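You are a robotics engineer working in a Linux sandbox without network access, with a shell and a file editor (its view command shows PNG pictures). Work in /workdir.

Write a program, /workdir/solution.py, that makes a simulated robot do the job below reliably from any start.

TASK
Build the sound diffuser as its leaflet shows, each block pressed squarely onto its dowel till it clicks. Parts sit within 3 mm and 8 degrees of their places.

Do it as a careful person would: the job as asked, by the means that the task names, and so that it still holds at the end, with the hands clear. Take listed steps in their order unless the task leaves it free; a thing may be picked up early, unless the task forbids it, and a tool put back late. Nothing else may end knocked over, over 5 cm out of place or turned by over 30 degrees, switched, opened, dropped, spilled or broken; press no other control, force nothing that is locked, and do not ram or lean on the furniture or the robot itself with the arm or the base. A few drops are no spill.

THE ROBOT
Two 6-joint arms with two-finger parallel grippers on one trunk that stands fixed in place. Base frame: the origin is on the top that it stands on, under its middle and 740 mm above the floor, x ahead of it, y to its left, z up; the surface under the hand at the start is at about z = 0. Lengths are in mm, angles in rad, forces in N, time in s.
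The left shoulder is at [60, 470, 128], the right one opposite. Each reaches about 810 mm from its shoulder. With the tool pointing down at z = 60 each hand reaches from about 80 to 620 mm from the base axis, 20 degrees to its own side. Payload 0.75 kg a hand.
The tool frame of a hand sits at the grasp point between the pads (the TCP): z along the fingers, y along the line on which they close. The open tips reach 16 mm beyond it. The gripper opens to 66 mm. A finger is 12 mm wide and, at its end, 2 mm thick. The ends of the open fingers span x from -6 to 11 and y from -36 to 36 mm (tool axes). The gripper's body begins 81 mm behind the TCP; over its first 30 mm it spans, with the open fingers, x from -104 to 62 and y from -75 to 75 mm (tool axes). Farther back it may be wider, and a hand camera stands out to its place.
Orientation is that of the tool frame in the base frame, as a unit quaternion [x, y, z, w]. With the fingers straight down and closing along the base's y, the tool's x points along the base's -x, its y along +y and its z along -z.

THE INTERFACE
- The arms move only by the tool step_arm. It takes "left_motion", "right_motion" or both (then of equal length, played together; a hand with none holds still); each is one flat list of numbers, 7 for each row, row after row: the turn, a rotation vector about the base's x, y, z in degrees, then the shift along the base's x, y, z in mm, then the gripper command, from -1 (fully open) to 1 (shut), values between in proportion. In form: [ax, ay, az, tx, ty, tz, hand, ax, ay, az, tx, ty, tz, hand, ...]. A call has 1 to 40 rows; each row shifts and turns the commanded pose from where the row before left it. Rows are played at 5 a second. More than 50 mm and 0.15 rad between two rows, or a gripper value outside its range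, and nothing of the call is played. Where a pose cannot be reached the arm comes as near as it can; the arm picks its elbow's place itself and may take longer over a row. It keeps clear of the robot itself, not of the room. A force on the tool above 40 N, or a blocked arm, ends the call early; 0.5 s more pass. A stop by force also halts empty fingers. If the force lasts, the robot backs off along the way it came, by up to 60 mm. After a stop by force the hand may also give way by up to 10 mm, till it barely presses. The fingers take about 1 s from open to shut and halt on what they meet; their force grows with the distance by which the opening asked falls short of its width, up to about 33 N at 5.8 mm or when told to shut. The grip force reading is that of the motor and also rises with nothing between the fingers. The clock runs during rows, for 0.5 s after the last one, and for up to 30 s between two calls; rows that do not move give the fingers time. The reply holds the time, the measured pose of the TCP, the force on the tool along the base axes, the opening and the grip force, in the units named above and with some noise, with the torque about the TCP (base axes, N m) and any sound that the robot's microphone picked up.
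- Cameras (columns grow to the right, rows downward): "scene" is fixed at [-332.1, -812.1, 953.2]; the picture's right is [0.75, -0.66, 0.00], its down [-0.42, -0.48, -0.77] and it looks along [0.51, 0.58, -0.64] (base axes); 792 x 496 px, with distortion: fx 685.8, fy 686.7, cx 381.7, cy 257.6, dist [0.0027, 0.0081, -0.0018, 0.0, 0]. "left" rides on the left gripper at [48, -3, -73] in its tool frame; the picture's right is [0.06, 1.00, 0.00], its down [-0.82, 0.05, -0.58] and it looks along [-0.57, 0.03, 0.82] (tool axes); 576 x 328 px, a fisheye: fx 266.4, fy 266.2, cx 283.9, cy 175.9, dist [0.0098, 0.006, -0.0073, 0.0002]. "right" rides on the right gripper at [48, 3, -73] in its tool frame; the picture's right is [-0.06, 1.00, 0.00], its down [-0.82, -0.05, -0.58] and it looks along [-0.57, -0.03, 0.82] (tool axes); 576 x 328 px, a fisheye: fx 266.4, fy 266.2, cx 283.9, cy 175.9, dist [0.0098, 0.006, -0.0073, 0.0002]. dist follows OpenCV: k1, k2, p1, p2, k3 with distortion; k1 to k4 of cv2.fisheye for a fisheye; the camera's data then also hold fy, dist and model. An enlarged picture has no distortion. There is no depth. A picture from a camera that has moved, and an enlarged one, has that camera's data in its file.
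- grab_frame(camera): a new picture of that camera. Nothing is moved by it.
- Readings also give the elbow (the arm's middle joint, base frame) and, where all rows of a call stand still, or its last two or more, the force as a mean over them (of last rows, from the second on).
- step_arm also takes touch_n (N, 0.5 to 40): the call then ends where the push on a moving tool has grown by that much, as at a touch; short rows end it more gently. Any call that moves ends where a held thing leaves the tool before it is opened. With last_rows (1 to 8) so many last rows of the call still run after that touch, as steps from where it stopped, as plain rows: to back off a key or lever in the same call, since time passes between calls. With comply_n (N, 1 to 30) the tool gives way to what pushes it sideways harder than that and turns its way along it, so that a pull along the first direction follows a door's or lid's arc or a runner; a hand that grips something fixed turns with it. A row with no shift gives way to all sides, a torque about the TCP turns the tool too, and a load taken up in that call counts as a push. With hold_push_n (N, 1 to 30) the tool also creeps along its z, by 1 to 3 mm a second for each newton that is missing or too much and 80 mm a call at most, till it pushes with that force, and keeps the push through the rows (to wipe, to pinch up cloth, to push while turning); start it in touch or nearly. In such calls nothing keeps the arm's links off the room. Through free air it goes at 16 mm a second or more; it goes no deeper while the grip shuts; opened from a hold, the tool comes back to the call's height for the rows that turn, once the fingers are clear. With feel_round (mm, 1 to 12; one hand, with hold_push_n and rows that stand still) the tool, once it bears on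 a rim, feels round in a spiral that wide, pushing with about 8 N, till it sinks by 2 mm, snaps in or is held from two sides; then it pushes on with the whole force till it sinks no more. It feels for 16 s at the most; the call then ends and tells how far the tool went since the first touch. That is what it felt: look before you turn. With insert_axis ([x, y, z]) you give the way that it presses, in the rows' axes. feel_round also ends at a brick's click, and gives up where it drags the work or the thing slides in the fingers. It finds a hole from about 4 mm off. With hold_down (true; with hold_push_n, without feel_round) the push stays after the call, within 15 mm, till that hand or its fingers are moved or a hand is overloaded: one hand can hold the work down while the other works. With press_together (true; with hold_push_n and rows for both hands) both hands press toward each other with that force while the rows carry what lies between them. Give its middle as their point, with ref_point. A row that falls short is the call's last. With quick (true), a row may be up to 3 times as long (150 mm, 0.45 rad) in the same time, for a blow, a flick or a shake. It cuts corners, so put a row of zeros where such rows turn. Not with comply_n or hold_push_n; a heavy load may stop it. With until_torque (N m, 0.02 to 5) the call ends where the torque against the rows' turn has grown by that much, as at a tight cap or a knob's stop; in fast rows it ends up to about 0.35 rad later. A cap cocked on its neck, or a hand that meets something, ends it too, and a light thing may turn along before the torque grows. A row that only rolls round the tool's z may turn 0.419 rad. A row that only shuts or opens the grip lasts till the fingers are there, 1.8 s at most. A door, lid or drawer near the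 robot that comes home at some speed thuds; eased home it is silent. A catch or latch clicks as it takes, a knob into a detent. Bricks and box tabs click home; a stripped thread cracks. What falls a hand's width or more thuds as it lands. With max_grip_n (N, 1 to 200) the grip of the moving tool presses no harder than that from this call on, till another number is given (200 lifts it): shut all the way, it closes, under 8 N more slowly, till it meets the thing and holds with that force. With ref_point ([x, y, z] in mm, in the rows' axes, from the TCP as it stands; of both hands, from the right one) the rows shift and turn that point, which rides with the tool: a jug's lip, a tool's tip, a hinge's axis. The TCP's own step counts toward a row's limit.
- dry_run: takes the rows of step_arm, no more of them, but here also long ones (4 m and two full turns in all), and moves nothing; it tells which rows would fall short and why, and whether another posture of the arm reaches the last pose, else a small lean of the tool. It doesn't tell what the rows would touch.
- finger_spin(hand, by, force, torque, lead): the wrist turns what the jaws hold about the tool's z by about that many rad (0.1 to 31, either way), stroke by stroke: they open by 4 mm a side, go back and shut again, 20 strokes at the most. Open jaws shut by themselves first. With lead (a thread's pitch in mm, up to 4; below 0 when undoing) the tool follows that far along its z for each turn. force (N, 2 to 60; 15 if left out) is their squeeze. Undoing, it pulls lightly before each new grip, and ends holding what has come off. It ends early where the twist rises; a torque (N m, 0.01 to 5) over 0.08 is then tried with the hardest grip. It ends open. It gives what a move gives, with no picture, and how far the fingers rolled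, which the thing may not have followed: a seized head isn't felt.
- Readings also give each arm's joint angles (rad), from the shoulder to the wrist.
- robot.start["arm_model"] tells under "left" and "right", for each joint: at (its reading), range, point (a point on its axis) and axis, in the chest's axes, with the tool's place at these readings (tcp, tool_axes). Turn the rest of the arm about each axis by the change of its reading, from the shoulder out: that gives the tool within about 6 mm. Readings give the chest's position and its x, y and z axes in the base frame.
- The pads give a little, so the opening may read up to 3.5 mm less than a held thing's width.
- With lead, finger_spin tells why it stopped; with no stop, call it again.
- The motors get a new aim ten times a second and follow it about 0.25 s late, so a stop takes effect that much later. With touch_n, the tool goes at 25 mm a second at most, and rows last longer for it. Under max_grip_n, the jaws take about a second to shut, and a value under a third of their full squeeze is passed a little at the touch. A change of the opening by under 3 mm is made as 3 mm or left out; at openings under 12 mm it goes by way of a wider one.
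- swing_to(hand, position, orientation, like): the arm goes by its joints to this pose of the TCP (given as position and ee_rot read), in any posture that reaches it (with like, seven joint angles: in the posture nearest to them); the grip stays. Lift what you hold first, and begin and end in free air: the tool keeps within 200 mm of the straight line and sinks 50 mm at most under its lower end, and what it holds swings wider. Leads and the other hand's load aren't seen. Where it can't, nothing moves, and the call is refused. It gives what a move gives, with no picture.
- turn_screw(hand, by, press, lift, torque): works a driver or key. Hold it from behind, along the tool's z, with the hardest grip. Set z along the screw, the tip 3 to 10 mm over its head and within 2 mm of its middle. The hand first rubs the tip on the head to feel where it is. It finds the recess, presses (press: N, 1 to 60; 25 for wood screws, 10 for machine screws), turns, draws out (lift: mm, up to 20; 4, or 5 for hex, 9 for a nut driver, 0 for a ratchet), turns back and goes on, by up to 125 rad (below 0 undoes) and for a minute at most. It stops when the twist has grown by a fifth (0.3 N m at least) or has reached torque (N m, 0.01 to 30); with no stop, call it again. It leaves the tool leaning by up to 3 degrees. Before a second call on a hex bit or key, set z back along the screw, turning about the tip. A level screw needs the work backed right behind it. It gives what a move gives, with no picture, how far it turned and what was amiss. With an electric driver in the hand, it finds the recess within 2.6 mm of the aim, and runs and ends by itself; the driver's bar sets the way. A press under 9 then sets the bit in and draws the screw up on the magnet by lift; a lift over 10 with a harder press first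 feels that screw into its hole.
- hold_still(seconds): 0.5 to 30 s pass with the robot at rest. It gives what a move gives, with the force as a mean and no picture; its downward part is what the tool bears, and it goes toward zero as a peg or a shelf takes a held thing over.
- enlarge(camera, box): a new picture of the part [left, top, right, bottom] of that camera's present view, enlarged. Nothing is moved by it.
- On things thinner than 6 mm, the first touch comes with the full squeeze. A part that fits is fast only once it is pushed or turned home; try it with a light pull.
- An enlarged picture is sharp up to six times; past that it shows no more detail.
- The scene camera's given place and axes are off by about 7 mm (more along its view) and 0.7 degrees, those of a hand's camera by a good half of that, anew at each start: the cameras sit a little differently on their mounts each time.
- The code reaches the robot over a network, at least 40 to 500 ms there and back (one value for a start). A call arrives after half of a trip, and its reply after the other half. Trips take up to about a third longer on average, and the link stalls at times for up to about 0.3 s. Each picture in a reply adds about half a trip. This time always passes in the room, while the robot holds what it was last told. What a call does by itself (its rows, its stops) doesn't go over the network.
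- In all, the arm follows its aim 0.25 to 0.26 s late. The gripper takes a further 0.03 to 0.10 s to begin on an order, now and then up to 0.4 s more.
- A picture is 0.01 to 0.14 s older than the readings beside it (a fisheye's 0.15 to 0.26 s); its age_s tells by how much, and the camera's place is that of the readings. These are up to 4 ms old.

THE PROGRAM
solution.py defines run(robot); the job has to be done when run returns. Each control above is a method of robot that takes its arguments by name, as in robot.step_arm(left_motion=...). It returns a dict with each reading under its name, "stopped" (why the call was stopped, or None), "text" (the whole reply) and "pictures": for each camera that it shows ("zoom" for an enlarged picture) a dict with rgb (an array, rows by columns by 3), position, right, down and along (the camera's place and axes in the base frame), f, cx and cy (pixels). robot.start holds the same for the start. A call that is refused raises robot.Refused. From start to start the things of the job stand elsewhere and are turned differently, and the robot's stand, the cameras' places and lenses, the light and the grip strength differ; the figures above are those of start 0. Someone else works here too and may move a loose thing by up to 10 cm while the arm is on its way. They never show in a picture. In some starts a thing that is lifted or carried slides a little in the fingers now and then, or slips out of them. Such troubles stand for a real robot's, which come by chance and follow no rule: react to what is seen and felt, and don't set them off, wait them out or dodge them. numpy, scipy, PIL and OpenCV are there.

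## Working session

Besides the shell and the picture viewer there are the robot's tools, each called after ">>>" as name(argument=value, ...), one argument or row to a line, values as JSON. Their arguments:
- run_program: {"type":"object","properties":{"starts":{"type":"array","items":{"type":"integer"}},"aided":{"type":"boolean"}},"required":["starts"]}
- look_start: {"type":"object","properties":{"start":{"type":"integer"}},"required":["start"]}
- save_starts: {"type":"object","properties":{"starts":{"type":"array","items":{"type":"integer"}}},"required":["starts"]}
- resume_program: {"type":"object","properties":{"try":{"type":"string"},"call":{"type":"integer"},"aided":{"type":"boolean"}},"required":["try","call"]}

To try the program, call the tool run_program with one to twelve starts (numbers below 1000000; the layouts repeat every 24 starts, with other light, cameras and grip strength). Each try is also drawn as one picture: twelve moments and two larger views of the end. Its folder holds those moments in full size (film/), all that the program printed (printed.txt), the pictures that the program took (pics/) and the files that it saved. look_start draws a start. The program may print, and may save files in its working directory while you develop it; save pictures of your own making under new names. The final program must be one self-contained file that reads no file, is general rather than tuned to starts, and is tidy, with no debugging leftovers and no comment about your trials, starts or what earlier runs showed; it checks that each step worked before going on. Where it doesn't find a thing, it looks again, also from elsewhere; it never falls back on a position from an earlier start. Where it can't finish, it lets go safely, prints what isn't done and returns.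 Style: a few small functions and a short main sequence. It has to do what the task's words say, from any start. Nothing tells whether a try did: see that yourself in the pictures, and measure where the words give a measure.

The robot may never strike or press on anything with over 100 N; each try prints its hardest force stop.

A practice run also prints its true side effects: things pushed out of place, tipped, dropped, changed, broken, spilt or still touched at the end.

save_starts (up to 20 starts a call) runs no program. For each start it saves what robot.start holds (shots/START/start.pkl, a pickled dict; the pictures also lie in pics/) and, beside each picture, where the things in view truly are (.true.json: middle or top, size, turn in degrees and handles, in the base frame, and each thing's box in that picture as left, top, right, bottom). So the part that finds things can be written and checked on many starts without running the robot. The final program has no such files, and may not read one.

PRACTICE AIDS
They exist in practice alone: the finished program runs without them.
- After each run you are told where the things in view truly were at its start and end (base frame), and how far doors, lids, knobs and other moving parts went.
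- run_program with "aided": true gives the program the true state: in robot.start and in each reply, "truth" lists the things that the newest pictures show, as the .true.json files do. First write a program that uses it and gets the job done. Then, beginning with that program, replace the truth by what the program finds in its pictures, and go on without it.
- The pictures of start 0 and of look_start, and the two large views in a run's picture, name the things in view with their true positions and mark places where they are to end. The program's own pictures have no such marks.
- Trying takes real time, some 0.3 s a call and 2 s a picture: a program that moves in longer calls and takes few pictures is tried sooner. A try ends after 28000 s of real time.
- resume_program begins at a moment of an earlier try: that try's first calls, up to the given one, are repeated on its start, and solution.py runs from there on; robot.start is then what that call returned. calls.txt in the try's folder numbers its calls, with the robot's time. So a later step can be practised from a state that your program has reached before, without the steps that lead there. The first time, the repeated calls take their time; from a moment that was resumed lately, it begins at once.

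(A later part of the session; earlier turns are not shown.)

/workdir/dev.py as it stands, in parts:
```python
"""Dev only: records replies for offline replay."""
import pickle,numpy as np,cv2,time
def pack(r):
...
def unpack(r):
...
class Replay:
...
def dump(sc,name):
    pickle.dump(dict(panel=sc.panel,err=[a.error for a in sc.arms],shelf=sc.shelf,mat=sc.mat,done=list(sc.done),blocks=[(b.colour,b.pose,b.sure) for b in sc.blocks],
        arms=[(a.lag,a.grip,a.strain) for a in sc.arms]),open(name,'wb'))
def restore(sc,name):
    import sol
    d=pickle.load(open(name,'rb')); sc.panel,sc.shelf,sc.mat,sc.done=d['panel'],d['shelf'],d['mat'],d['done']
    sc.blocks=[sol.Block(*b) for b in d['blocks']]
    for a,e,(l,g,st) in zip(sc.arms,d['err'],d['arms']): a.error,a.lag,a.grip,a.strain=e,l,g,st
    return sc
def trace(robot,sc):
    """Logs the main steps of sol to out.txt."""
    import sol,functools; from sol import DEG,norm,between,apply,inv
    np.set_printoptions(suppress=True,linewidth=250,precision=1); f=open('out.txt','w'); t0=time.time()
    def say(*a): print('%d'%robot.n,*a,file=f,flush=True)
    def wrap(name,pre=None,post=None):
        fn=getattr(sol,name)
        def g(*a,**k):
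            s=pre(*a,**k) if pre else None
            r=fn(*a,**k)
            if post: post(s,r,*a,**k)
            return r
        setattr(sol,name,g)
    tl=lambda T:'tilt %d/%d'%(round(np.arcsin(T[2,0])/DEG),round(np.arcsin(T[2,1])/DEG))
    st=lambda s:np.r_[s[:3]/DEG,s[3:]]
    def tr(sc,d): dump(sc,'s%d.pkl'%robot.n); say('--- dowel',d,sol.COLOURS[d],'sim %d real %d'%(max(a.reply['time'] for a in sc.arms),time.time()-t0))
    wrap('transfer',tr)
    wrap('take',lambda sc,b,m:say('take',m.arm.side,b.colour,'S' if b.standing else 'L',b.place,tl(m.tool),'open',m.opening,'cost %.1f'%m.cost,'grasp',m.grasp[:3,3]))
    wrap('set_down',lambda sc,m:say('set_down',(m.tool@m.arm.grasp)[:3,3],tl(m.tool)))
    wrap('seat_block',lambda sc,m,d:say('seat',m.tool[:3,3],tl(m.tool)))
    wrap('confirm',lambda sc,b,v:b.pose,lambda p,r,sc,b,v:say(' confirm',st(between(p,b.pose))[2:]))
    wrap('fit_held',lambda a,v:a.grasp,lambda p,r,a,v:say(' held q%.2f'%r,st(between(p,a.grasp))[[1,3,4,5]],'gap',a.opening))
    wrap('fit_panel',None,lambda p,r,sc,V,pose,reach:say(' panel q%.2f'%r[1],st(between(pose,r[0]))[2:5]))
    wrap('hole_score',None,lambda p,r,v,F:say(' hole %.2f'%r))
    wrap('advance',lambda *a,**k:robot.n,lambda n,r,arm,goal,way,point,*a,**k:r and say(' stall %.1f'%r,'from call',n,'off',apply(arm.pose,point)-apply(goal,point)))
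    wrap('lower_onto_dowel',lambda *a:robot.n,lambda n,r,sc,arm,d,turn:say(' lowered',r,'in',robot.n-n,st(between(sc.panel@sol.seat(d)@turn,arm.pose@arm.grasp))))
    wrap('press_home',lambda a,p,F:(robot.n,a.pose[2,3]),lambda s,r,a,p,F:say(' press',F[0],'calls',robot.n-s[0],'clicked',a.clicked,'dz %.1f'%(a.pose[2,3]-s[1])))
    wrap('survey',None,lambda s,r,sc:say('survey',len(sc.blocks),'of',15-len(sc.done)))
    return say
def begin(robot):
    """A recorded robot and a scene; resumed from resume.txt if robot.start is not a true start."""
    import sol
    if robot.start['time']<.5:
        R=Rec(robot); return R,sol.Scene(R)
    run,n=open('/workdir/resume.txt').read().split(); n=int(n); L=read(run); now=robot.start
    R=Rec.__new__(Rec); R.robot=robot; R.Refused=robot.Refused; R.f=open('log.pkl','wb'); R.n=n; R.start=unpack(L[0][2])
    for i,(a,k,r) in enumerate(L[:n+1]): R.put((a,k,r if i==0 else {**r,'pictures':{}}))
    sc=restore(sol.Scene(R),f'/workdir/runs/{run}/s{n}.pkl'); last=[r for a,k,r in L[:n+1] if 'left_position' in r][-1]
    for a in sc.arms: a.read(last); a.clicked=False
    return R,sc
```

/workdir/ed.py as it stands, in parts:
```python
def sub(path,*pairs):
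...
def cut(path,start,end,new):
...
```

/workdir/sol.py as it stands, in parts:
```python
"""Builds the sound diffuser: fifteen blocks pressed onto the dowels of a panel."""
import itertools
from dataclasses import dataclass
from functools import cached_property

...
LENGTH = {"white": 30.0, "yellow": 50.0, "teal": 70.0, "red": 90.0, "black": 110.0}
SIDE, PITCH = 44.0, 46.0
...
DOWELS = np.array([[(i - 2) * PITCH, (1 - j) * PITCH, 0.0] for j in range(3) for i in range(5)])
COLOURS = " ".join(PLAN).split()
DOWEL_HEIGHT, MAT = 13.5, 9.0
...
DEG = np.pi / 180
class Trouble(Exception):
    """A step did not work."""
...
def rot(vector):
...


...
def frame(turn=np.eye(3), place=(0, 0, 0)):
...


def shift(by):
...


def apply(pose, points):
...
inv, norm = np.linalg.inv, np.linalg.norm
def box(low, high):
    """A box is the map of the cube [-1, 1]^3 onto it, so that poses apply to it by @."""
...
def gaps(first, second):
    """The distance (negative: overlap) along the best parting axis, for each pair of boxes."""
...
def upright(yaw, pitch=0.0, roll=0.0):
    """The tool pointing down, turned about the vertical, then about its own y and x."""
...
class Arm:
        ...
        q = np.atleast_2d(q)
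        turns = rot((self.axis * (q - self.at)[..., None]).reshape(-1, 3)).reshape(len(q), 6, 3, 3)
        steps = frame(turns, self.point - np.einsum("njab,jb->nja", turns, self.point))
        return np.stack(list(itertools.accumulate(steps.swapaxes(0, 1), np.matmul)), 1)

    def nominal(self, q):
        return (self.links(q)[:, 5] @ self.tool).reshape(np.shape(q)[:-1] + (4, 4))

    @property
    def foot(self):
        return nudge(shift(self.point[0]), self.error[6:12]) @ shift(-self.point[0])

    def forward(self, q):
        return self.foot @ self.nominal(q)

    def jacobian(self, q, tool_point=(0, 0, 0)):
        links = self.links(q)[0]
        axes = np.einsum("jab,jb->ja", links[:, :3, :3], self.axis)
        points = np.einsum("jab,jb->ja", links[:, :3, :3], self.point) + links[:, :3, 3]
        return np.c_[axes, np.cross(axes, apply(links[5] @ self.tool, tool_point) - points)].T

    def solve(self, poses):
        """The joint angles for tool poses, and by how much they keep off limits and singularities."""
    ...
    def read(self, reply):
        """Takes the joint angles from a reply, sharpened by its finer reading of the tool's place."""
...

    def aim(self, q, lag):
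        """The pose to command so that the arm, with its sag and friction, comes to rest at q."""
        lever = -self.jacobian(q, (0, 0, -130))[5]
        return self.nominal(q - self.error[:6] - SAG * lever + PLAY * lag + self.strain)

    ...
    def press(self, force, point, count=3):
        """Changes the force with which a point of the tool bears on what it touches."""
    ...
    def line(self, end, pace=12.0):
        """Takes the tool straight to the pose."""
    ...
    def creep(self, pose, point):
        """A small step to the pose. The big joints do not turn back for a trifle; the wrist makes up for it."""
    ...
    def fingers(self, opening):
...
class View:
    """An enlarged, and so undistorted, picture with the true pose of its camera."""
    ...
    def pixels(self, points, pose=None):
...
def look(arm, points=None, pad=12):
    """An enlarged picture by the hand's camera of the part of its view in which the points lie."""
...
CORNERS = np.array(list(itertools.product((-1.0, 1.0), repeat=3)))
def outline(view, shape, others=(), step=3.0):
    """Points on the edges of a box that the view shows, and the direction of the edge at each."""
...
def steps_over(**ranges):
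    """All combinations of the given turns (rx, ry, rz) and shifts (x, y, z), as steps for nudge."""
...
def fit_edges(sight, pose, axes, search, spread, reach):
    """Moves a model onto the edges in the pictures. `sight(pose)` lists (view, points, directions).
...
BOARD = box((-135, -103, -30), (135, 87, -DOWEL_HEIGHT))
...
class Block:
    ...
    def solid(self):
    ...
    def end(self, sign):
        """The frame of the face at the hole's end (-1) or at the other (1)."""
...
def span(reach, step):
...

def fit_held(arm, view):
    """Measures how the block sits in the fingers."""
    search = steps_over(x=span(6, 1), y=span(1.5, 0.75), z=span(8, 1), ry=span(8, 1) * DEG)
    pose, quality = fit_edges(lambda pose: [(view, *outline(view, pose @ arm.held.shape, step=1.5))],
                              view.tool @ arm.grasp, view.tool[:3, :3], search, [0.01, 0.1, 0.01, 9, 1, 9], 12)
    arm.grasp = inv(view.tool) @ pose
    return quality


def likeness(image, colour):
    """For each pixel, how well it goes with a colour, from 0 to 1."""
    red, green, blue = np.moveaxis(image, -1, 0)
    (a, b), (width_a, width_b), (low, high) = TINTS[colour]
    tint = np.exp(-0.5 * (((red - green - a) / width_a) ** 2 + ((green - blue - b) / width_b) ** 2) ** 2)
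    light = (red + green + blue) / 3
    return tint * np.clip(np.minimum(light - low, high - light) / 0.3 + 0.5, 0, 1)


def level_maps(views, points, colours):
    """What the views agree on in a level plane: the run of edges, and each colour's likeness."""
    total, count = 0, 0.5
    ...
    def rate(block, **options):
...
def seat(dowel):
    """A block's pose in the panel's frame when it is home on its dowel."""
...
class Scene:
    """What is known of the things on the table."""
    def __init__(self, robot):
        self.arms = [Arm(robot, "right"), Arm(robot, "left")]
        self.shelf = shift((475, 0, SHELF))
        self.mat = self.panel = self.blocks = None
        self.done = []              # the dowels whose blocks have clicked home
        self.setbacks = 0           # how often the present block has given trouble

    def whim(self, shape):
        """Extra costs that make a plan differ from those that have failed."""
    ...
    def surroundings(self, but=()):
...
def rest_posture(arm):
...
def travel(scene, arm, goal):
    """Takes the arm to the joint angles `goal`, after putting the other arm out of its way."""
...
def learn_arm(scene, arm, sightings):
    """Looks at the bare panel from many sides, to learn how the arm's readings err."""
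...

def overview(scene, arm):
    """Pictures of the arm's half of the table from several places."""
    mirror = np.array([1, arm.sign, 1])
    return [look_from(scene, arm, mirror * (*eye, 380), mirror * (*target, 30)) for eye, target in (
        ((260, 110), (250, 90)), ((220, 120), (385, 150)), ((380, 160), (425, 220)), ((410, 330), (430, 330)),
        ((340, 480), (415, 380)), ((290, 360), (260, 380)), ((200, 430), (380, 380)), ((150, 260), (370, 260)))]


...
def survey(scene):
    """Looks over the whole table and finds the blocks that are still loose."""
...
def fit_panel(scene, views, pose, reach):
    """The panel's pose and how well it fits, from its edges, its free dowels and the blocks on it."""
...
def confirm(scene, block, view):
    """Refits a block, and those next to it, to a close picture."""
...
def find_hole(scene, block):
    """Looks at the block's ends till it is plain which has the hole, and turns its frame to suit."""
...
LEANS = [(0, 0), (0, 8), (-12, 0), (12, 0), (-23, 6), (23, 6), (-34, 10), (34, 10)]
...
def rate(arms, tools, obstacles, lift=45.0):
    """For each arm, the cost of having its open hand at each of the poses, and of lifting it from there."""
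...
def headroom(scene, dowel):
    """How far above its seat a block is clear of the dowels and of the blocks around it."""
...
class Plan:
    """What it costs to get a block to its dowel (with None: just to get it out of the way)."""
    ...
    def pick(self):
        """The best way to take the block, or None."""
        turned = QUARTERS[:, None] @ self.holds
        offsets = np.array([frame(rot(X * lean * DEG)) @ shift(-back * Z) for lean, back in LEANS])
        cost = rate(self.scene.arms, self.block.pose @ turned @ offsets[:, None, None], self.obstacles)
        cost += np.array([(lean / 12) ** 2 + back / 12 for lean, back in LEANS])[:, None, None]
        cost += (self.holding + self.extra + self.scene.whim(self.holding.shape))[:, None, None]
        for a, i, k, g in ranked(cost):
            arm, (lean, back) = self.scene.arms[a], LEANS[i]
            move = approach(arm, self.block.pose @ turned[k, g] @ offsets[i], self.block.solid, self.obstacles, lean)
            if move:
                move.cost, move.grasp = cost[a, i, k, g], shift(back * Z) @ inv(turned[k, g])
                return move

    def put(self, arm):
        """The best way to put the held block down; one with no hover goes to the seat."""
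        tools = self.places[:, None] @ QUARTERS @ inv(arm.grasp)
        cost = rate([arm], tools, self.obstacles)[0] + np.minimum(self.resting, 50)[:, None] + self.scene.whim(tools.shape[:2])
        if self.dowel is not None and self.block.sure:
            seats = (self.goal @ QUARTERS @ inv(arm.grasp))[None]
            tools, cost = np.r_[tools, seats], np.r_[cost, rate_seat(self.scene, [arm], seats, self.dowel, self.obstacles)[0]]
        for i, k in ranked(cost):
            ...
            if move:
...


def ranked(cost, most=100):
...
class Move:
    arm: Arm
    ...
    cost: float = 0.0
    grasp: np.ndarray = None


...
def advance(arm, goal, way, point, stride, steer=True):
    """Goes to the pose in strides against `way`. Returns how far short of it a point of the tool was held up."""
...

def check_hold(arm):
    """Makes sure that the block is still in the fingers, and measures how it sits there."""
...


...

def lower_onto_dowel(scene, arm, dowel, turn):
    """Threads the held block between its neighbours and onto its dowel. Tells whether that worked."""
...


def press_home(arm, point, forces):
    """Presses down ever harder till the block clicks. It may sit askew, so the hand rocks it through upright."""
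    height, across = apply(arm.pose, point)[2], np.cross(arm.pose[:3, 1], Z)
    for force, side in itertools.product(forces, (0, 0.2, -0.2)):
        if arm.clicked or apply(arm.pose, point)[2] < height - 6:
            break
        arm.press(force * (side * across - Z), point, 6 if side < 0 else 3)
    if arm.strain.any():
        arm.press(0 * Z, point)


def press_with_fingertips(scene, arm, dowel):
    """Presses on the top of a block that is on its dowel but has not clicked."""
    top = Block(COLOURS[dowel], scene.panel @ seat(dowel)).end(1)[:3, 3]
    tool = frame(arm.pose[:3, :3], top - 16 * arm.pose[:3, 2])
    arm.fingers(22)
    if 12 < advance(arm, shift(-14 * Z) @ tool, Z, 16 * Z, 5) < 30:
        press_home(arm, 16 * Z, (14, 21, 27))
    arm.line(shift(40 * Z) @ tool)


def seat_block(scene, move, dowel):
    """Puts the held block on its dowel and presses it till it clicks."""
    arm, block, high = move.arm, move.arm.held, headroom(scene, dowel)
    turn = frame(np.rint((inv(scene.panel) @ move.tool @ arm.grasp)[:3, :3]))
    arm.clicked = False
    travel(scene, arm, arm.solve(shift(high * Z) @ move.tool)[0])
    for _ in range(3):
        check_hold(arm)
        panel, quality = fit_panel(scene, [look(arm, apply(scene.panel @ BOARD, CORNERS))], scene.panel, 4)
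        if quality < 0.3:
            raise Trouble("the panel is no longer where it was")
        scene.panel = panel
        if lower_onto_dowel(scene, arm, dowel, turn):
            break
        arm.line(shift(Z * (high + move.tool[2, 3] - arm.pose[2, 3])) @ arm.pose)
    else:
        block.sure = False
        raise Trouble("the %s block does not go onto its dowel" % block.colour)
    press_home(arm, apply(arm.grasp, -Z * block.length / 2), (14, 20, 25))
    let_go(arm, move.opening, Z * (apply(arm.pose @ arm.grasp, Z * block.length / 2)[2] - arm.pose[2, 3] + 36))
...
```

```bash
cd /workdir; cat ed.py; cat p16.py; cat runs/015_start14/out.txt | sed -n 1,400p | cut -c1-150 | grep -v "held q\|confirm\|hole" | head -120
```

```text
def sub(path,*pairs):
    s=open('/workdir/src/'+path).read()
    for a,b in pairs:
        assert s.count(a)==1,(path,s.count(a),a)
        s=s.replace(a,b)
    open('/workdir/src/'+path,'w').write(s)
def cut(path,start,end,new):
    s=open('/workdir/src/'+path).read(); a=s.index(start); b=s.index(end,a+1) if end else len(s)
    open('/workdir/src/'+path,'w').write(s[:a]+new+s[b:])
import sys,time,os; sys.path.insert(0,'/workdir')
from sol import *; import dev,pickle,sol,glob
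np.set_printoptions(suppress=True,linewidth=250,precision=1)
def load(run,n=None):
    if n is None: n=min(int(f.split('/s')[-1][:-4]) for f in glob.glob(f'runs/{run}/s[0-9]*.pkl'))
    f=open(f'runs/{run}/log.pkl','rb'); R=type('R',(),{})(); R.start=dev.unpack(pickle.load(f)[2])
    return dev.restore(Scene(R),f'runs/{run}/s{n}.pkl')
def tilt(T): return int(round(np.arcsin(T[2,0])/DEG))
out=[]
def go(sc,arm,q):
    route(sc,arm,q); arm.motors=q-arm.error[:6]
def take_(sc,b,m):
    a=m.arm; a.opening=m.opening; go(sc,a,a.solve(shift(m.hover)@m.tool)[0]); a.held,a.grasp,a.opening=b,m.grasp,43.2; sc.blocks.remove(b)
    lean=round(np.arcsin(min(abs(m.tool[:3,1]@np.cross(b.pose[:3,:3]@m.grasp[:3,:3].T@Y,m.tool[:3,0])),1))/DEG); lean=round(np.arccos(min(np.abs(m.tool[:3,1]@b.pose[:3,:3]).max(),1))/DEG)
    out.append('%s%s%s%d%s'%(a.side[0].upper(),b.colour[0] if b.colour!=cur else '','s' if b.standing else 'l',tilt(m.tool),'~%d'%lean if lean else ''))
def down_(sc,m):
    a=m.arm; go(sc,a,a.solve(shift(m.hover)@m.tool)[0]); b=a.held; b.pose=m.tool@a.grasp; sc.blocks.append(b); a.held=None; a.opening=m.opening; out[-1]+='>%d'%tilt(m.tool)
def seat_(sc,m,d):
    a=m.arm; go(sc,a,a.solve(shift(headroom(sc,d)*Z)@m.tool)[0]); sc.done.append(d); a.held=None; a.opening=56; a.motors=a.solve(shift(45*Z)@m.tool)[0]-a.error[:6]
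    r=clearance((shift(np.linspace(0,headroom(sc,d),12)[:,None]*Z)@m.tool)[:,None]@gripper(56),sc.surroundings()[np.arange(len(sc.surroundings()))!=9+len(sc.done)-1])
    out[-1]+='>%d'%tilt(m.tool)
def hole_(sc,b):
    b.sure=True
    if (b.pose[2,2]<0 if b.standing else rng.random()<.5): b.pose=b.pose@frame(rot(X*np.pi))
if __name__=='__main__':
  sol.take,sol.set_down,sol.seat_block,sol.find_hole=take_,down_,seat_,hole_
  for run in sys.argv[1:]:
    sc=load(run); rng=np.random.default_rng(1); t0=time.time(); out.clear()
    for d in order(sc):
        cur=COLOURS[d]; out.append('|%s%d'%(cur[0],d))
        try:
            for it in range(8):
                if d not in sc.done: transfer(sc,d)
        except Trouble as t: out.append('**%s**'%t); sc.done.append(d); [setattr(a,'held',None) for a in sc.arms]
    print(run,len(sc.blocks),'%.0fs'%(time.time()-t0),' '.join(out),flush=True)
80 survey 15 of 15
80 --- dowel 3 white sim 157 real 258
82 take left white S [342.7 390.   24.1] tilt -15/0 open 66.0 cost 0.6 grasp [ 2.6  0.  14.7]
94 seat [436.  -15.8  54.3] tilt -16/0
97  panel q0.67 [ 0.2 -0.3 -0.2]
109  stall 1.9 from call 102 off [ 0.1 -1.   1.9]
109  lowered True in 12 [-0.4 -0.7 -0.2 -0.1 -0.9  1.9]
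114  press 9 calls 5 clicked True dz -2.4
116 --- dowel 11 white sim 222 real 407
118 take left white S [256.9 212.5  23.4] tilt 0/0 open 66.0 cost 0.3 grasp [ 0.  0. 15.]
131 seat [343.   74.2  55.3] tilt -1/0
134  panel q0.59 [-0.2 -0.   1.1]
141  lowered True in 7 [-0.1 -0.6 -0.1  0.  -0.9  0.5]
144  press 9 calls 3 clicked True dz -1.2
146 --- dowel 5 white sim 263 real 502
148 take left white S [263.9 341.4  23.4] tilt 0/0 open 66.0 cost 0.5 grasp [ 0.  0. 10.]
161 seat [389.2 120.1  50.3] tilt 0/0
165  panel q0.56 [ 0.1  0.1 -0.6]
182  lowered True in 17 [-0.1  0.5  0.  -0.3 -0.4  0.6]
185  press 9 calls 3 clicked True dz -1.3
187 --- dowel 1 yellow sim 323 real 629
190 take right yellow S [ 383.1 -254.9   32.4] tilt 0/0 open 64.0 cost 1.0 grasp [ 0.  0. 14.]
203 set_down [152. -27.  25.] tilt 0/0
216  stall 12.5 from call 210 off [-0.5  0.1 12.5]
218 --- dowel 1 yellow sim 375 real 718
218 take left yellow S [151.5 -26.9  25. ] tilt 0/0 open 66.0 cost 0.0 grasp [ 0.  0. 14.]
232 seat [435.5  72.7  66.2] tilt 0/0
235  panel q0.50 [-0.2  0.2 -0.3]
248  lowered True in 13 [ 0.5 -0.  -0.4  0.   0.7  1. ]
251  press 9 calls 3 clicked True dz -1.8
253 --- dowel 12 yellow sim 428 real 824
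256 take right yellow S [ 322.6 -177.9   32.1] tilt 0/0 open 66.0 cost 0.2 grasp [ 0.  0. 14.]
268 seat [343.6  27.3  63.8] tilt -1/0
271  panel q0.43 [ 0.2 -0.8  0. ]
287  lowered True in 16 [-0.1 -0.3  0.1 -0.2  0.7  0.4]
291  press 9 calls 4 clicked True dz -1.2
293 --- dowel 9 yellow sim 489 real 944
295 take right yellow S [ 300.2 -358.6   31.4] tilt 0/0 open 66.0 cost 0.0 grasp [ 0.  0. 14.]
308 seat [389.7 -65.3  62.9] tilt 0/0
311  panel q0.58 [-0.2 -1.  -1.3]
332  lowered True in 21 [ 0.4  0.2 -0.2  0.4  0.6  1. ]
335  press 9 calls 3 clicked True dz -2.0
337 --- dowel 4 teal sim 546 real 1062
340 take left teal S [402.1 312.4  44.4] tilt 0/0 open 58.0 cost 1.1 grasp [ 0.  0. 24.]
353 set_down [152.  61.  35.] tilt -1/0
366  stall 11.1 from call 360 off [ 0.1  0.7 11.1]
368 --- dowel 4 teal sim 596 real 1147
368 take right teal S [152.1  61.7  35. ] tilt 0/0 open 66.0 cost 0.0 grasp [ 0.  0. 24.]
382 seat [433.7 -65.5  83.2] tilt 0/0
385  panel q0.47 [ 0.1 -0.1  0.3]
402  lowered True in 17 [-0.1 -0.1 -0.3 -0.1 -0.   0.3]
406  press 9 calls 4 clicked True dz -1.6
408 --- dowel 7 teal sim 659 real 1274
410 take right teal L [ 418.7 -386.4   27.8] tilt 0/0 open 66.0 cost 2.9 grasp [-19.   0.   5.]
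423 set_down [ 306. -313.   31.] tilt 1/0
436  stall 12.0 from call 430 off [ 0.3  0.2 12. ]
438 --- dowel 7 teal sim 709 real 1368
438 take right teal L [ 306.3 -312.8   31. ] tilt 45/0 open 66.0 cost 1.6 grasp [13.4  0.  18.4]
450 set_down [152. 215.  35.] tilt -45/0
462  stall 14.3 from call 457 off [ 0.2  0.7 14.3]
464 --- dowel 7 teal sim 749 real 1439
464 take left teal S [152.2 215.7  35. ] tilt 0/0 open 66.0 cost 0.0 grasp [ 0.  0. 24.]
477 seat [386.3  26.3  84.6] tilt 0/-1
480  panel q0.56 [ 0.2  1.1 -0. ]
503  lowered True in 23 [-0.4 -0.7 -0.2 -0.1  0.   0.9]
506  press 9 calls 3 clicked True dz -1.6
508 --- dowel 10 teal sim 810 real 1556
511 take right teal L [ 400.1 -156.9   28.2] tilt 0/0 open 56.0 cost 2.9 grasp [19.  0.  5.]
524 set_down [ 306. -269.   31.] tilt 0/0
537  stall 11.9 from call 531 off [ 1.   0.6 11.9]
539 --- dowel 10 teal sim 856 real 1637
539 take right teal L [ 307.  -268.4   31. ] tilt 45/0 open 66.0 cost 1.5 grasp [13.4  0.  18.4]
551 set_down [152. -71.  35.] tilt -45/0
563  stall 14.0 from call 558 off [-0.9  0.5 14. ]
565 --- dowel 10 teal sim 892 real 1699
565 take left teal S [151.1 -70.5  35. ] tilt 0/0 open 66.0 cost 0.0 grasp [ 0.  0. 24.]
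580 seat [342.3 119.1  83.2] tilt 0/0
583  panel q0.58 [-0.1 -0.6  0.5]
602  lowered True in 19 [-0.3  0.2  0.1  0.  -0.1  0.5]
605  press 9 calls 3 clicked True dz -1.6
607 --- dowel 8 red sim 951 real 1802
609 take left red S [401.4 231.8  53.2] tilt -15/0 open 66.0 cost 1.0 grasp [ 2.3  0.  13.7]
622 seat [388.8 -17.5  83. ] tilt -15/0
625  panel q0.50 [-0.  -0.5  0.5]
656  lowered True in 31 [-0.1 -0.3  0.  -0.1 -0.7  0.9]
658  press 9 calls 2 clicked True dz -1.3
660 --- dowel 0 red sim 1019 real 1952
662 take left red L [483.8 282.   31.1] tilt 30/0 open 66.0 cost 2.0 grasp [25.1  0.  19.5]
675 set_down [174. 303.  45.] tilt -60/0
687  stall 14.0 from call 682 off [ 0.7  0.9 14. ]
689 --- dowel 0 red sim 1067 real 2026
689 take left red S [174.7 303.9  45. ] tilt 0/0 open 66.0 cost 0.0 grasp [ 0.  0. 34.]
701 seat [434.  119.7 105. ] tilt 0/0
704  panel q0.50 [ 0.  -0.1 -0.4]
724  lowered True in 20 [ 0.1 -0.4 -0.2 -0.1  0.1  0.8]
726  press 9 calls 2 clicked True dz -1.1
728 --- dowel 14 red sim 1120 real 2125
731 take right red L [ 473.7 -297.3   28. ] tilt 45/0 open 66.0 cost 2.0 grasp [20.5  0.  25.5]
743 set_down [ 306. -313.   54.] tilt -45/0
756  stall 12.5 from call 750 off [-1.2 -0.3 12.5]
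758 --- dowel 14 red sim 1172 real 2469
758 take right red S [ 304.8 -313.3   54. ] tilt 0/0 open 66.0 cost 0.3 grasp [ 0.  0. 34.]
770 seat [342.9 -66.8 104.9] tilt 0/0
773  panel q0.51 [-0.3 -0.2  0.6]
796  lowered True in 23 [ 0.  -0.  -0.  -0.1  0.   0.1]
798  press 9 calls 2 clicked True dz -1.3
800 --- dowel 2 black sim 1222 real 2519
802 take right black S [ 483.5 -174.8   61.9] tilt 0/0 open 66.0 cost 2.1 grasp [ 0.  0. 44.]
815 set_down [152.  61.  55.] tilt 0/0
827  stall 12.3 from call 823 off [-0.   0.  12.3]
829 --- dowel 2 black sim 1265 real 2564
829 take left black S [152.  61.  55.] tilt -30/0 open 66.0 cost 1.1 grasp [22.5  0.  44. ]
843 seat [434.   30.6 130.5] tilt -30/0
846  panel q0.53 [ 0.4 -0.1 -0.6]
894  lowered True in 48 [-0.7 -0.3  0.3  0.3 -3.4  1. ]
896  press 9 calls 2 clicked True dz -1.5
898 --- dowel 13 black sim 1351 real 2655
900 take left black L [500.8 201.4  29.9] tilt 15/0 open 66.0 cost 4.4 grasp [37.7 -0.  15.1]
913 set_down [306. 303.  31.] tilt 17/0
926  stall 13.1 from call 920 off [-0.5 -0.5 13.1]
```

```bash
cd /workdir; cp -r src src_016; cat > /tmp/e1.py <<'EOF'
import sys; sys.path.insert(0,'/workdir')
from ed import *
sub('a_geo.py',("import itertools\n","import itertools\nfrom contextlib import contextmanager, suppress\n"))
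sub('b_arm.py',("""    def aim(self, q, lag):""",'''    @property
    def askew(self):
        """Whether the shut fingers stay wider than a block that lies flat on the pads."""
        return self.opening > SIDE - 0.4

    def aim(self, q, lag):'''))
cut('e_blocks.py','def fit_held','def likeness','''def fit_held(arm, view):
    """Measures how the block sits in the fingers, and tells how well that fits the picture."""
    def fit(lean, swing):
        start = view.tool @ frame(rot(X * lean * DEG) @ rot(Y * swing * DEG)) @ flat
        return fit_edges(lambda pose: [(view, *outline(view, pose @ arm.held.shape, step=1.5))], start,
                         view.tool[:3, :3], search, [0.1 if arm.askew else 0.01, 0.1, 0.01, 9, 1 + 2 * arm.askew, 9], 12)

    side = arm.grasp[:3, np.abs(arm.grasp[1, :3]).argmax()]
    flat = shift(-Y * arm.grasp[1, 3] * 0) @ frame(rot(np.cross(side * np.sign(side[1]), Y))) @ arm.grasp
    flat[1, 3] = 0
    search = steps_over(x=span(6, 1), y=span(1.5, 0.75) * (1 + arm.askew), z=span(8, 1), ry=span(8, 1) * DEG)
    fits = [fit(lean, 0) for lean in span(24 * arm.askew, 6)]
    if max(quality for _, quality in fits) < 0.5:
        fits += [fit(0, swing) for swing in (-42, -28, -14, 14, 28, 42)]
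    pose, quality = max(fits, key=lambda fit: fit[1])
    arm.grasp = inv(view.tool) @ pose
    return quality


''')
sub('e_blocks.py',("shift(-Y * arm.grasp[1, 3] * 0) @ ",""))
sub('f_world.py',("""        self.done = []              # the dowels whose blocks have clicked home
        self.setbacks = 0           # how often the present block has given trouble
""","""        self.done = []              # the dowels whose blocks have been pressed home
        self.silent = []            # those of them at which no click was heard
        self.setbacks = 0           # how often the present block has given trouble
        self.stale = True           # whether the table has to be looked over before the next move
"""))
sub('h_plan.py',("""                move.cost, move.grasp = cost[a, i, k, g], shift(back * Z) @ inv(turned[k, g])
""","""                move.cost = cost[a, i, k, g]
"""),("            arm, (lean, back) = self.scene.arms[a], LEANS[i]\n","            arm, lean = self.scene.arms[a], LEANS[i][0]\n"),
("    grasp: np.ndarray = None\n",""),
("if self.dowel is not None and self.block.sure:","if self.dowel is not None and self.block.sure and not arm.askew:"))
cut('i_work.py','def check_hold','def lower_onto_dowel','''@contextmanager
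def withdrawal(arm, way):
    """However the steps within end, the hand then comes back along the way as far as it went."""
    start = arm.pose[:3, 3] @ way
    try:
        yield
    finally:
        if start - arm.pose[:3, 3] @ way > 3:
            arm.line(shift(way * (start - arm.pose[:3, 3] @ way)) @ arm.pose)


def check_hold(arm):
    """Makes sure that the block is still in the fingers, and tells whether a picture shows how it sits there."""
    if arm.opening < SIDE - 4:
        raise Trouble("the %s block has slipped out of the fingers" % arm.held.colour)
    return fit_held(arm, look(arm, apply(arm.pose @ arm.grasp @ arm.held.shape, CORNERS))) > 0.25


def check_panel(scene, arm):
    panel, quality = fit_panel(scene, [look(arm, apply(scene.panel @ BOARD, CORNERS))], scene.panel, 4)
    if quality < 0.3:
        raise Trouble("the panel is no longer where it was")
    scene.panel = panel


def take(scene, block, move):
    """Takes hold of the block and lifts it clear."""
    arm, hold, way = move.arm, inv(block.pose) @ move.tool, move.hover / norm(move.hover)
    if abs(arm.opening - move.opening) > 1.5:
        arm.fingers(move.opening)
    travel(scene, arm, arm.solve(shift(move.hover) @ move.tool)[0])
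    confirm(scene, block, look(arm, apply(block.pose, CORNERS * 70)))
    tool = block.pose @ hold
    with withdrawal(arm, way):
        arm.creep(shift(move.hover - 2 * way) @ tool, 12 * Z)
        if advance(arm, tool, way, 12 * Z, 10) > 3:
            raise Trouble("the fingers met something at the %s block" % block.colour)
        arm.fingers(0)
        if not -4 < arm.opening - SIDE < 10:
            arm.fingers(move.opening)
            raise Trouble("the fingers missed the %s block" % block.colour)
        arm.held, arm.grasp = block, inv(arm.pose) @ block.pose
        scene.blocks.remove(block)
    check_hold(arm)


def let_go(scene, arm, opening):
    arm.held.pose = arm.pose @ arm.grasp
    scene.blocks.append(arm.held)
    arm.held = None
    arm.fingers(opening)


def set_down(scene, move):
    """Sets the held block down at a stopover."""
    arm, block, way = move.arm, move.arm.held, move.hover / norm(move.hover)
    place = move.tool @ arm.grasp
    travel(scene, arm, arm.solve(shift(move.hover) @ move.tool)[0])
    sure = check_hold(arm)
    tool, middle = place @ inv(arm.grasp), arm.grasp[:3, 3]
    with withdrawal(arm, way):
        level = not advance(arm, shift(5 * way) @ tool, way, middle, 12) and 8 < advance(arm, shift(-14 * Z) @ tool, Z, middle, 3) < 19
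        if sure and not level and scene.setbacks < 3:
            raise Trouble("the %s block did not come down on level ground" % block.colour)
        let_go(scene, arm, move.opening)
    block.pose = frame(place[:3, :3], (*block.place[:2], place[2, 3]))
    scene.stale = not (sure and level)


''')
cut('i_work.py','def press_home',None,'''def press_home(arm, point, forces):
    """Presses down ever harder till the block clicks. It may sit askew, so the hand rocks it through upright."""
    height, across = apply(arm.pose, point)[2], np.cross(arm.pose[:3, 1], Z)
    with suppress(Trouble):
        for force, side in itertools.product(forces, (0, 0.2, -0.2)):
            if arm.clicked or apply(arm.pose, point)[2] < height - 6:
                break
            arm.press(force * (side * across - Z), point, 6 if side < 0 else 3)
        if arm.strain.any():
            arm.press(0 * Z, point)


def note_seated(scene, block, dowel):
    scene.blocks.remove(block)
    scene.done.append(dowel)


def seat_block(scene, move, dowel):
    """Puts the held block on its dowel and presses it till it clicks."""
    arm, block = move.arm, move.arm.held
    turn = frame(np.rint((inv(scene.panel) @ move.tool @ arm.grasp)[:3, :3]))
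    arm.clicked = False
    travel(scene, arm, arm.solve(shift(headroom(scene, dowel) * Z) @ move.tool)[0])
    for _ in range(3):
        if not check_hold(arm):
            raise Trouble("the %s block does not show in the fingers" % block.colour)
        check_panel(scene, arm)
        with withdrawal(arm, Z):
            if lower_onto_dowel(scene, arm, dowel, turn):
                press_home(arm, apply(arm.grasp, -Z * block.length / 2), (14, 20, 25))
                let_go(scene, arm, move.opening)
                block.pose = scene.panel @ seat(dowel)
                if arm.clicked:
                    note_seated(scene, block, dowel)
                arm.line(shift(Z * (block.end(1)[2, 3] - arm.pose[2, 3] + 36)) @ arm.pose)
                return
    block.sure = False
    raise Trouble("the %s block does not go onto its dowel" % block.colour)


def press_again(scene, block, dowel):
    """Presses with the fingertips on the top of a block that is on its dowel but has not clicked."""
    top = (scene.panel @ seat(dowel))[:3, 3] + Z * block.length / 2
    tools = np.array([frame(scene.panel[:3, :3] @ upright(yaw * DEG, pitch * DEG), top) @ shift(-16 * Z)
                      for yaw in range(0, 360, 45) for pitch in range(-45, 46, 15)])
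    cost = rate(scene.arms, tools, scene.surroundings(but=[block])) + 4 * (1 + tools[:, 2, 2])
    for a, i in itertools.islice(ranked(cost + scene.whim(cost.shape)), 1):
        arm = scene.arms[a]
        travel(scene, arm, arm.solve(shift(40 * Z) @ tools[i])[0])
        before, arm.clicked = scene.panel, False
        check_panel(scene, arm)
        arm.fingers(24)
        with withdrawal(arm, Z):
            if not 9 < advance(arm, shift(-14 * Z) @ scene.panel @ inv(before) @ tools[i], Z, 16 * Z, 5) < 21:
                raise Trouble("the %s block is not down on its dowel" % block.colour)
            press_home(arm, 16 * Z, (14, 21, 28))
        if arm.clicked or scene.setbacks >= 4:
            scene.silent += [] if arm.clicked else [dowel]
            return note_seated(scene, block, dowel)
    raise Trouble("the %s block has not clicked" % block.colour)


# ---------------------------------------------------------------- the job

BUILDING_ROOM = box((-118, -72, -DOWEL_HEIGHT), (118, 72, 200))


def choose(scene, blocks, dowel):
    """The plan and the pick for whichever of the blocks is easiest, or None."""
    plans = [Plan(scene, block, dowel) for block in blocks]
    options = [(plan, move) for plan in plans for move in [plan.pick()] if move]
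    return min(options, key=lambda option: option[1].cost, default=None)


def transfer(scene, dowel):
    """Takes a block one move nearer to the dowel: onto it, to a stopover, or another out of its way."""
    colour, place = COLOURS[dowel], (scene.panel @ seat(dowel))[:3, 3]
    strays = [block for block in scene.blocks if gaps(block.solid[None], scene.panel @ BUILDING_ROOM[None]).min() < 0]
    blocks = strays or [block for block in scene.blocks if block.colour == colour]
    if not blocks:
        raise Trouble("no %s block is to be seen" % colour)
    for block in strays:
        if block.colour == colour and norm(block.place - place) < 6:
            return press_again(scene, block, dowel)
    choice = choose(scene, [block for block in blocks if block.colour == colour], dowel)
    if choice and not choice[0].block.sure:
        find_hole(scene, choice[0].block)
        choice = choose(scene, [choice[0].block], dowel)
    if not choice:
        solids = np.array([block.solid for block in blocks])
        near = [b for b in scene.blocks if b not in blocks and gaps(b.solid[None], solids).min() < 35]
        choice = choose(scene, strays + near, None)
    if not choice:
        raise Trouble("no %s block can be taken" % colour)
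    plan, move = choice
    take(scene, plan.block, move)
    move = plan.put(move.arm)
    if move.hover is None:
        seat_block(scene, move, dowel)
    else:
        set_down(scene, move)


def empty_hands(scene):
    """Sets down what a hand still holds, and opens the fingers."""
    for arm in scene.arms:
        if arm.held:
            arm.fingers(0)
            if arm.opening > SIDE - 4:
                set_down(scene, Plan(scene, arm.held, None).put(arm))
            arm.held = None
        if arm.opening < 60:
            arm.fingers(66)


def fill(scene, dowel):
    """Gets a block home on the dowel, in as many moves as that takes. After a setback it looks anew."""
    scene.setbacks = 0
    for _ in range(16):
        try:
            if scene.stale:
                empty_hands(scene)
                survey(scene)
                scene.stale = False
            transfer(scene, dowel)
        except Trouble as trouble:
            print("Setback:", trouble)
            scene.setbacks, scene.stale = scene.setbacks + 1, True
        if dowel in scene.done:
            return
        if scene.setbacks > 7:
            break
    raise Trouble("the %s block for row %d, place %d will not go home" % (COLOURS[dowel], dowel // 5 + 1, dowel % 5 + 1))


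def order(scene):
    """The dowels in the leaflet's order of colours; of a colour, the farthest first."""
    def reach(dowel):
        return min(norm(apply(scene.panel, DOWELS[dowel]) - arm.point[0]) for arm in scene.arms)
    return sorted(range(len(DOWELS)), key=lambda dowel: (LENGTH[COLOURS[dowel]], -reach(dowel)))


def finish(scene):
    """Empties the hands, takes them clear, and tells what is not done."""
    with suppress(Trouble):
        empty_hands(scene)
    with suppress(Trouble):
        travel(scene, scene.arms[0], rest_posture(scene.arms[0]))
    for dowel, colour in enumerate(COLOURS):
        if dowel not in scene.done or dowel in scene.silent:
            print("Not done: the %s block in row %d, place %d %s." % (
                colour, dowel // 5 + 1, dowel % 5 + 1, "gave no click" if dowel in scene.done else "is not on its dowel"))
    print("%d of %d blocks have clicked home." % (len(scene.done) - len(scene.silent), len(DOWELS)))


def run(robot):
    cv2.setNumThreads(1)
    scene = Scene(robot)
    try:
        learn_arms(scene)
        for dowel in order(scene):
            fill(scene, dowel)
    except (Trouble, robot.Refused) as trouble:
        print("Giving up:", trouble)
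    finish(scene)
''')
sub('g_survey.py',('''def overview(scene, arm):''','''def learn_arms(scene):
    sightings = []
    for arm in scene.arms:
        learn_arm(scene, arm, sightings)


def overview(scene, arm):'''))
EOF
python3 /tmp/e1.py && ./build.sh && python3 -c "import sol" && cat > p19.py <<'EOF'
import sys,time; sys.path.insert(0,'/workdir')
from sol import *; import dev,sol
np.set_printoptions(suppress=True,linewidth=250,precision=1)
L=dev.read('016_start16')
R=type('R',(),{})(); R.start=dev.unpack(L[0][2]); sc=dev.restore(Scene(R),'runs/016_start16/s302.pkl'); a=sc.arms[0]
b=[b for b in sc.blocks if norm(b.place-(481.7,-343.3,32.4))<5][0]
for i in range(303,320):
    n,k,r=L[i]
    if n=='step_arm':
        for x in sc.arms: x.read(r)
        print(i,a.pose[:3,3],a.opening,r['right_ft_force'])
        if i==315: a.held=b; a.grasp=inv(a.pose)@b.pose; print(a.grasp)
    elif i>315:
        v=View(dev.unpack(r)['pictures']['zoom'],a); t=time.time(); q=fit_held(a,v); print(i,q,time.time()-t,np.arcsin(a.grasp[1,:3])/DEG,a.grasp[:3,3])
        import draw
        im=np.ascontiguousarray(dev.unpack(r)['pictures']['zoom']['rgb'][...,::-1])
        P,_=outline(v,v.tool@a.grasp@b.shape)
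        for p in v.pixels(P): cv2.circle(im,tuple(int(x) for x in p),1,(0,0,255),-1)
        cv2.imwrite(f'/tmp/h{i}.png',im)
EOF
python3 p19.py
```

```text
303 [ 466.5 -350.1  174.6] 56.0 [10.8, 4.0, 1.0]
305 [ 465.  -350.7  174.6] 63.8 [9.6, 2.3, 1.6]
306 [ 470.7 -342.3  111.2] 63.8 [0.9, 0.6, 4.3]
308 [ 467.4 -344.2  109.3] 63.8 [8.5, 3.5, -1.4]
309 [ 469.7 -345.9   99.2] 63.8 [0.1, 1.3, 3.5]
310 [ 471.8 -346.6   89.1] 63.8 [1.3, 1.2, 4.3]
311 [ 474.  -345.3   79.1] 63.8 [-1.0, 0.4, 3.5]
312 [ 476.1 -346.3   70.1] 63.8 [0.9, 1.6, 3.9]
313 [ 478.2 -346.2   59.6] 63.8 [-0.1, 1.2, 2.8]
314 [ 478.1 -347.    50.4] 63.8 [-2.6, 0.7, 2.9]
315 [ 479.  -347.2   50.7] 44.2 [-1.4, 0.5, 3.1]
[[ 1.  -0.   0.3 -0.9]
 [-0.1 -1.   0.2 -1.6]
 [ 0.2 -0.2 -0.9 18.8]
 [ 0.   0.   0.   1. ]]
316 [ 464.  -347.6  108. ] 44.2 [0.5, -0.3, -6.2]
317 0.9162901156241794 0.1837606430053711 [ -1.7 -83.7   6. ] [-2.7 -0.8 16.5]
318 [153.  100.5 104.1] 44.2 [-2.0, -6.6, -0.6]
319 0.8680956477272023 0.18877196311950684 [ -1.5 -84.    5.8] [-3.  -0.3 16.5]
```

```bash
cd /workdir; python3 - <<'EOF'
s=open('dev.py').read()
s=s.replace(""",'cost %.1f'%m.cost,'grasp',m.grasp[:3,3]))""",""",'cost %.1f'%m.cost,'grasp',(inv(m.tool)@b.pose)[:3,3]))""")
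s=s.replace("""    wrap('survey',None,lambda s,r,sc:say('survey',len(sc.blocks),'of',15-len(sc.done)))""","""    wrap('survey',None,lambda s,r,sc:say('survey',len(sc.blocks),'of',15-len(sc.done),'rss',resource.getrusage(0).ru_maxrss//1024))
    wrap('press_again',lambda sc,b,d:say('PRESS AGAIN'))
    wrap('empty_hands',lambda sc:(dump(sc,'e%d.pkl'%robot.n),say('empty_hands'))[0])""")
s=s.replace("import pickle,numpy as np,cv2,time","import pickle,numpy as np,cv2,time,resource")
s=s.replace("""'sim %d real %d'%(max(a.reply['time'] for a in sc.arms),time.time()-t0)""","""'sim %d real %d cpu %d'%(max(a.reply['time'] for a in sc.arms),time.time()-t0,time.process_time())""")
s=s.replace("""arms=[(a.lag,a.grip,a.strain) for a in sc.arms])""","""arms=[(a.lag,a.grip,a.strain) for a in sc.arms],setbacks=sc.setbacks,stale=sc.stale,held=[(a.held.colour,a.held.pose,a.held.sure,a.grasp) if a.held else None for a in sc.arms])""")
s=s.replace("""    sc.blocks=[sol.Block(*b) for b in d['blocks']]
""","""    sc.blocks=None if d['blocks'] is None else [sol.Block(*b) for b in d['blocks']]; sc.stale=d.get('stale',False)
    for a,h in zip(sc.arms,d.get('held',[])):
        if h: a.held,a.grasp=sol.Block(*h[:3]),h[3]
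""")
s=s.replace("blocks=[(b.colour,b.pose,b.sure) for b in sc.blocks],","blocks=None if sc.blocks is None else [(b.colour,b.pose,b.sure) for b in sc.blocks],")
s=s.replace("""    run,n=open('/workdir/resume.txt').read().split(); n=int(n); L=read(run); now=robot.start""","""    run,f=open('/workdir/resume.txt').read().split(); n=int(f.lstrip('se')); L=read(run); now=robot.start""")
s=s.replace("""f'/workdir/runs/{run}/s{n}.pkl'); last""","""f'/workdir/runs/{run}/{f}.pkl'); last""")
open('dev.py','w').write(s)
EOF
cat > solution.py <<'EOF'
import sys; sys.path.insert(0,'/workdir')
import sol,dev,traceback
def run(robot):
    robot,sc=dev.begin(robot); say=dev.trace(robot,sc)
    sol.Scene=lambda r:sc; sol.print=lambda *a:(say('>>>',*a),print(*a))
    if sc.panel is not None: sol.learn_arms=lambda sc:None
    order=sol.order; sol.order=lambda sc:[d for d in order(sc) if d not in sc.done]
    try: sol.run(robot)
    except Exception: say(traceback.format_exc()); print(traceback.format_exc())
EOF
cp solution.py wrapper.py
python3 - <<'EOF'
import sys; sys.path.insert(0,'/workdir')
import os; os.makedirs('/tmp/rp',exist_ok=True); os.chdir('/tmp/rp')
import dev,solution,time
R=dev.Replay('015_start14'); t=time.time()
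try: solution.run(R)
except dev.End as e: print(e)
print(time.time()-t); print(open('out.txt').read()[-1500:])
EOF
```

```text
diverged at 410: step_arm vs enlarge
56.18358564376831
0.2  0. ] gap 42.9
271  panel q0.43 [ 0.2 -0.8  0. ]
287  lowered True in 16 [-0.1 -0.2  0.1 -0.3  0.7  0.4]
291  press 14 calls 4 clicked True dz -1.2
293 --- dowel 9 yellow sim 489 real 40 cpu 41
295  hole 0.01
295 take right yellow S [ 300.2 -358.6   31.4] tilt 0/0 open 66.0 cost 0.0 grasp [ 0.  0. 14.]
298  confirm [ 0.9  0.3  1.9 -0.6]
308  held q0.85 [-0.1 -0.3  1.1 -1. ] gap 42.9
308 seat [389.7 -65.3  62.9] tilt 0/0
310  held q0.85 [-0.1  0.6  0.   0. ] gap 42.9
311  panel q0.58 [-0.2 -1.  -1.3]
318  stall 2.2 from call 315 off [-0.1  0.8  2.2]
332  lowered True in 21 [ 0.5  0.1 -0.3  0.4  0.5  1. ]
335  press 14 calls 3 clicked True dz -2.0
337 --- dowel 4 teal sim 546 real 44 cpu 45
340  hole 0.01
340 take left teal S [402.1 312.4  44.4] tilt 0/0 open 58.0 cost 1.1 grasp [ 0.  0. 24.]
343  confirm [ 0.1 -1.3 -0.4 -0.7]
353  held q0.89 [ 0.2 -0.4 -0.8  0.2] gap 42.9
353 set_down [152.  61.  35.] tilt -1/0
355  held q0.87 [ 0.   0.2 -0.   0.7] gap 42.9
366  stall 11.1 from call 360 off [ 0.1  0.7 11.1]
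368 --- dowel 4 teal sim 596 real 49 cpu 50
368 take right teal S [152.1  61.7  35. ] tilt 0/0 open 66.0 cost 0.0 grasp [ 0.  0. 24.]
372  confirm [-0.4 -0.2 -0.1 -0.7]
382  held q0.83 [0.4 0.2 0.3 0.8] gap 42.9
382 seat [433.7 -65.5  83.2] tilt 0/0
384  held q0.77 [ 0.2 -0.2 -0.3  0.3] gap 42.9
385  panel q0.47 [ 0.1 -0.1  0.3]
402  lowered True in 17 [-0.1 -0.1 -0.4 -0.1 -0.   0.3]
406  press 14 calls 4 clicked True dz -1.6
409 --- dowel 7 teal sim 669 real 53 cpu 54
```

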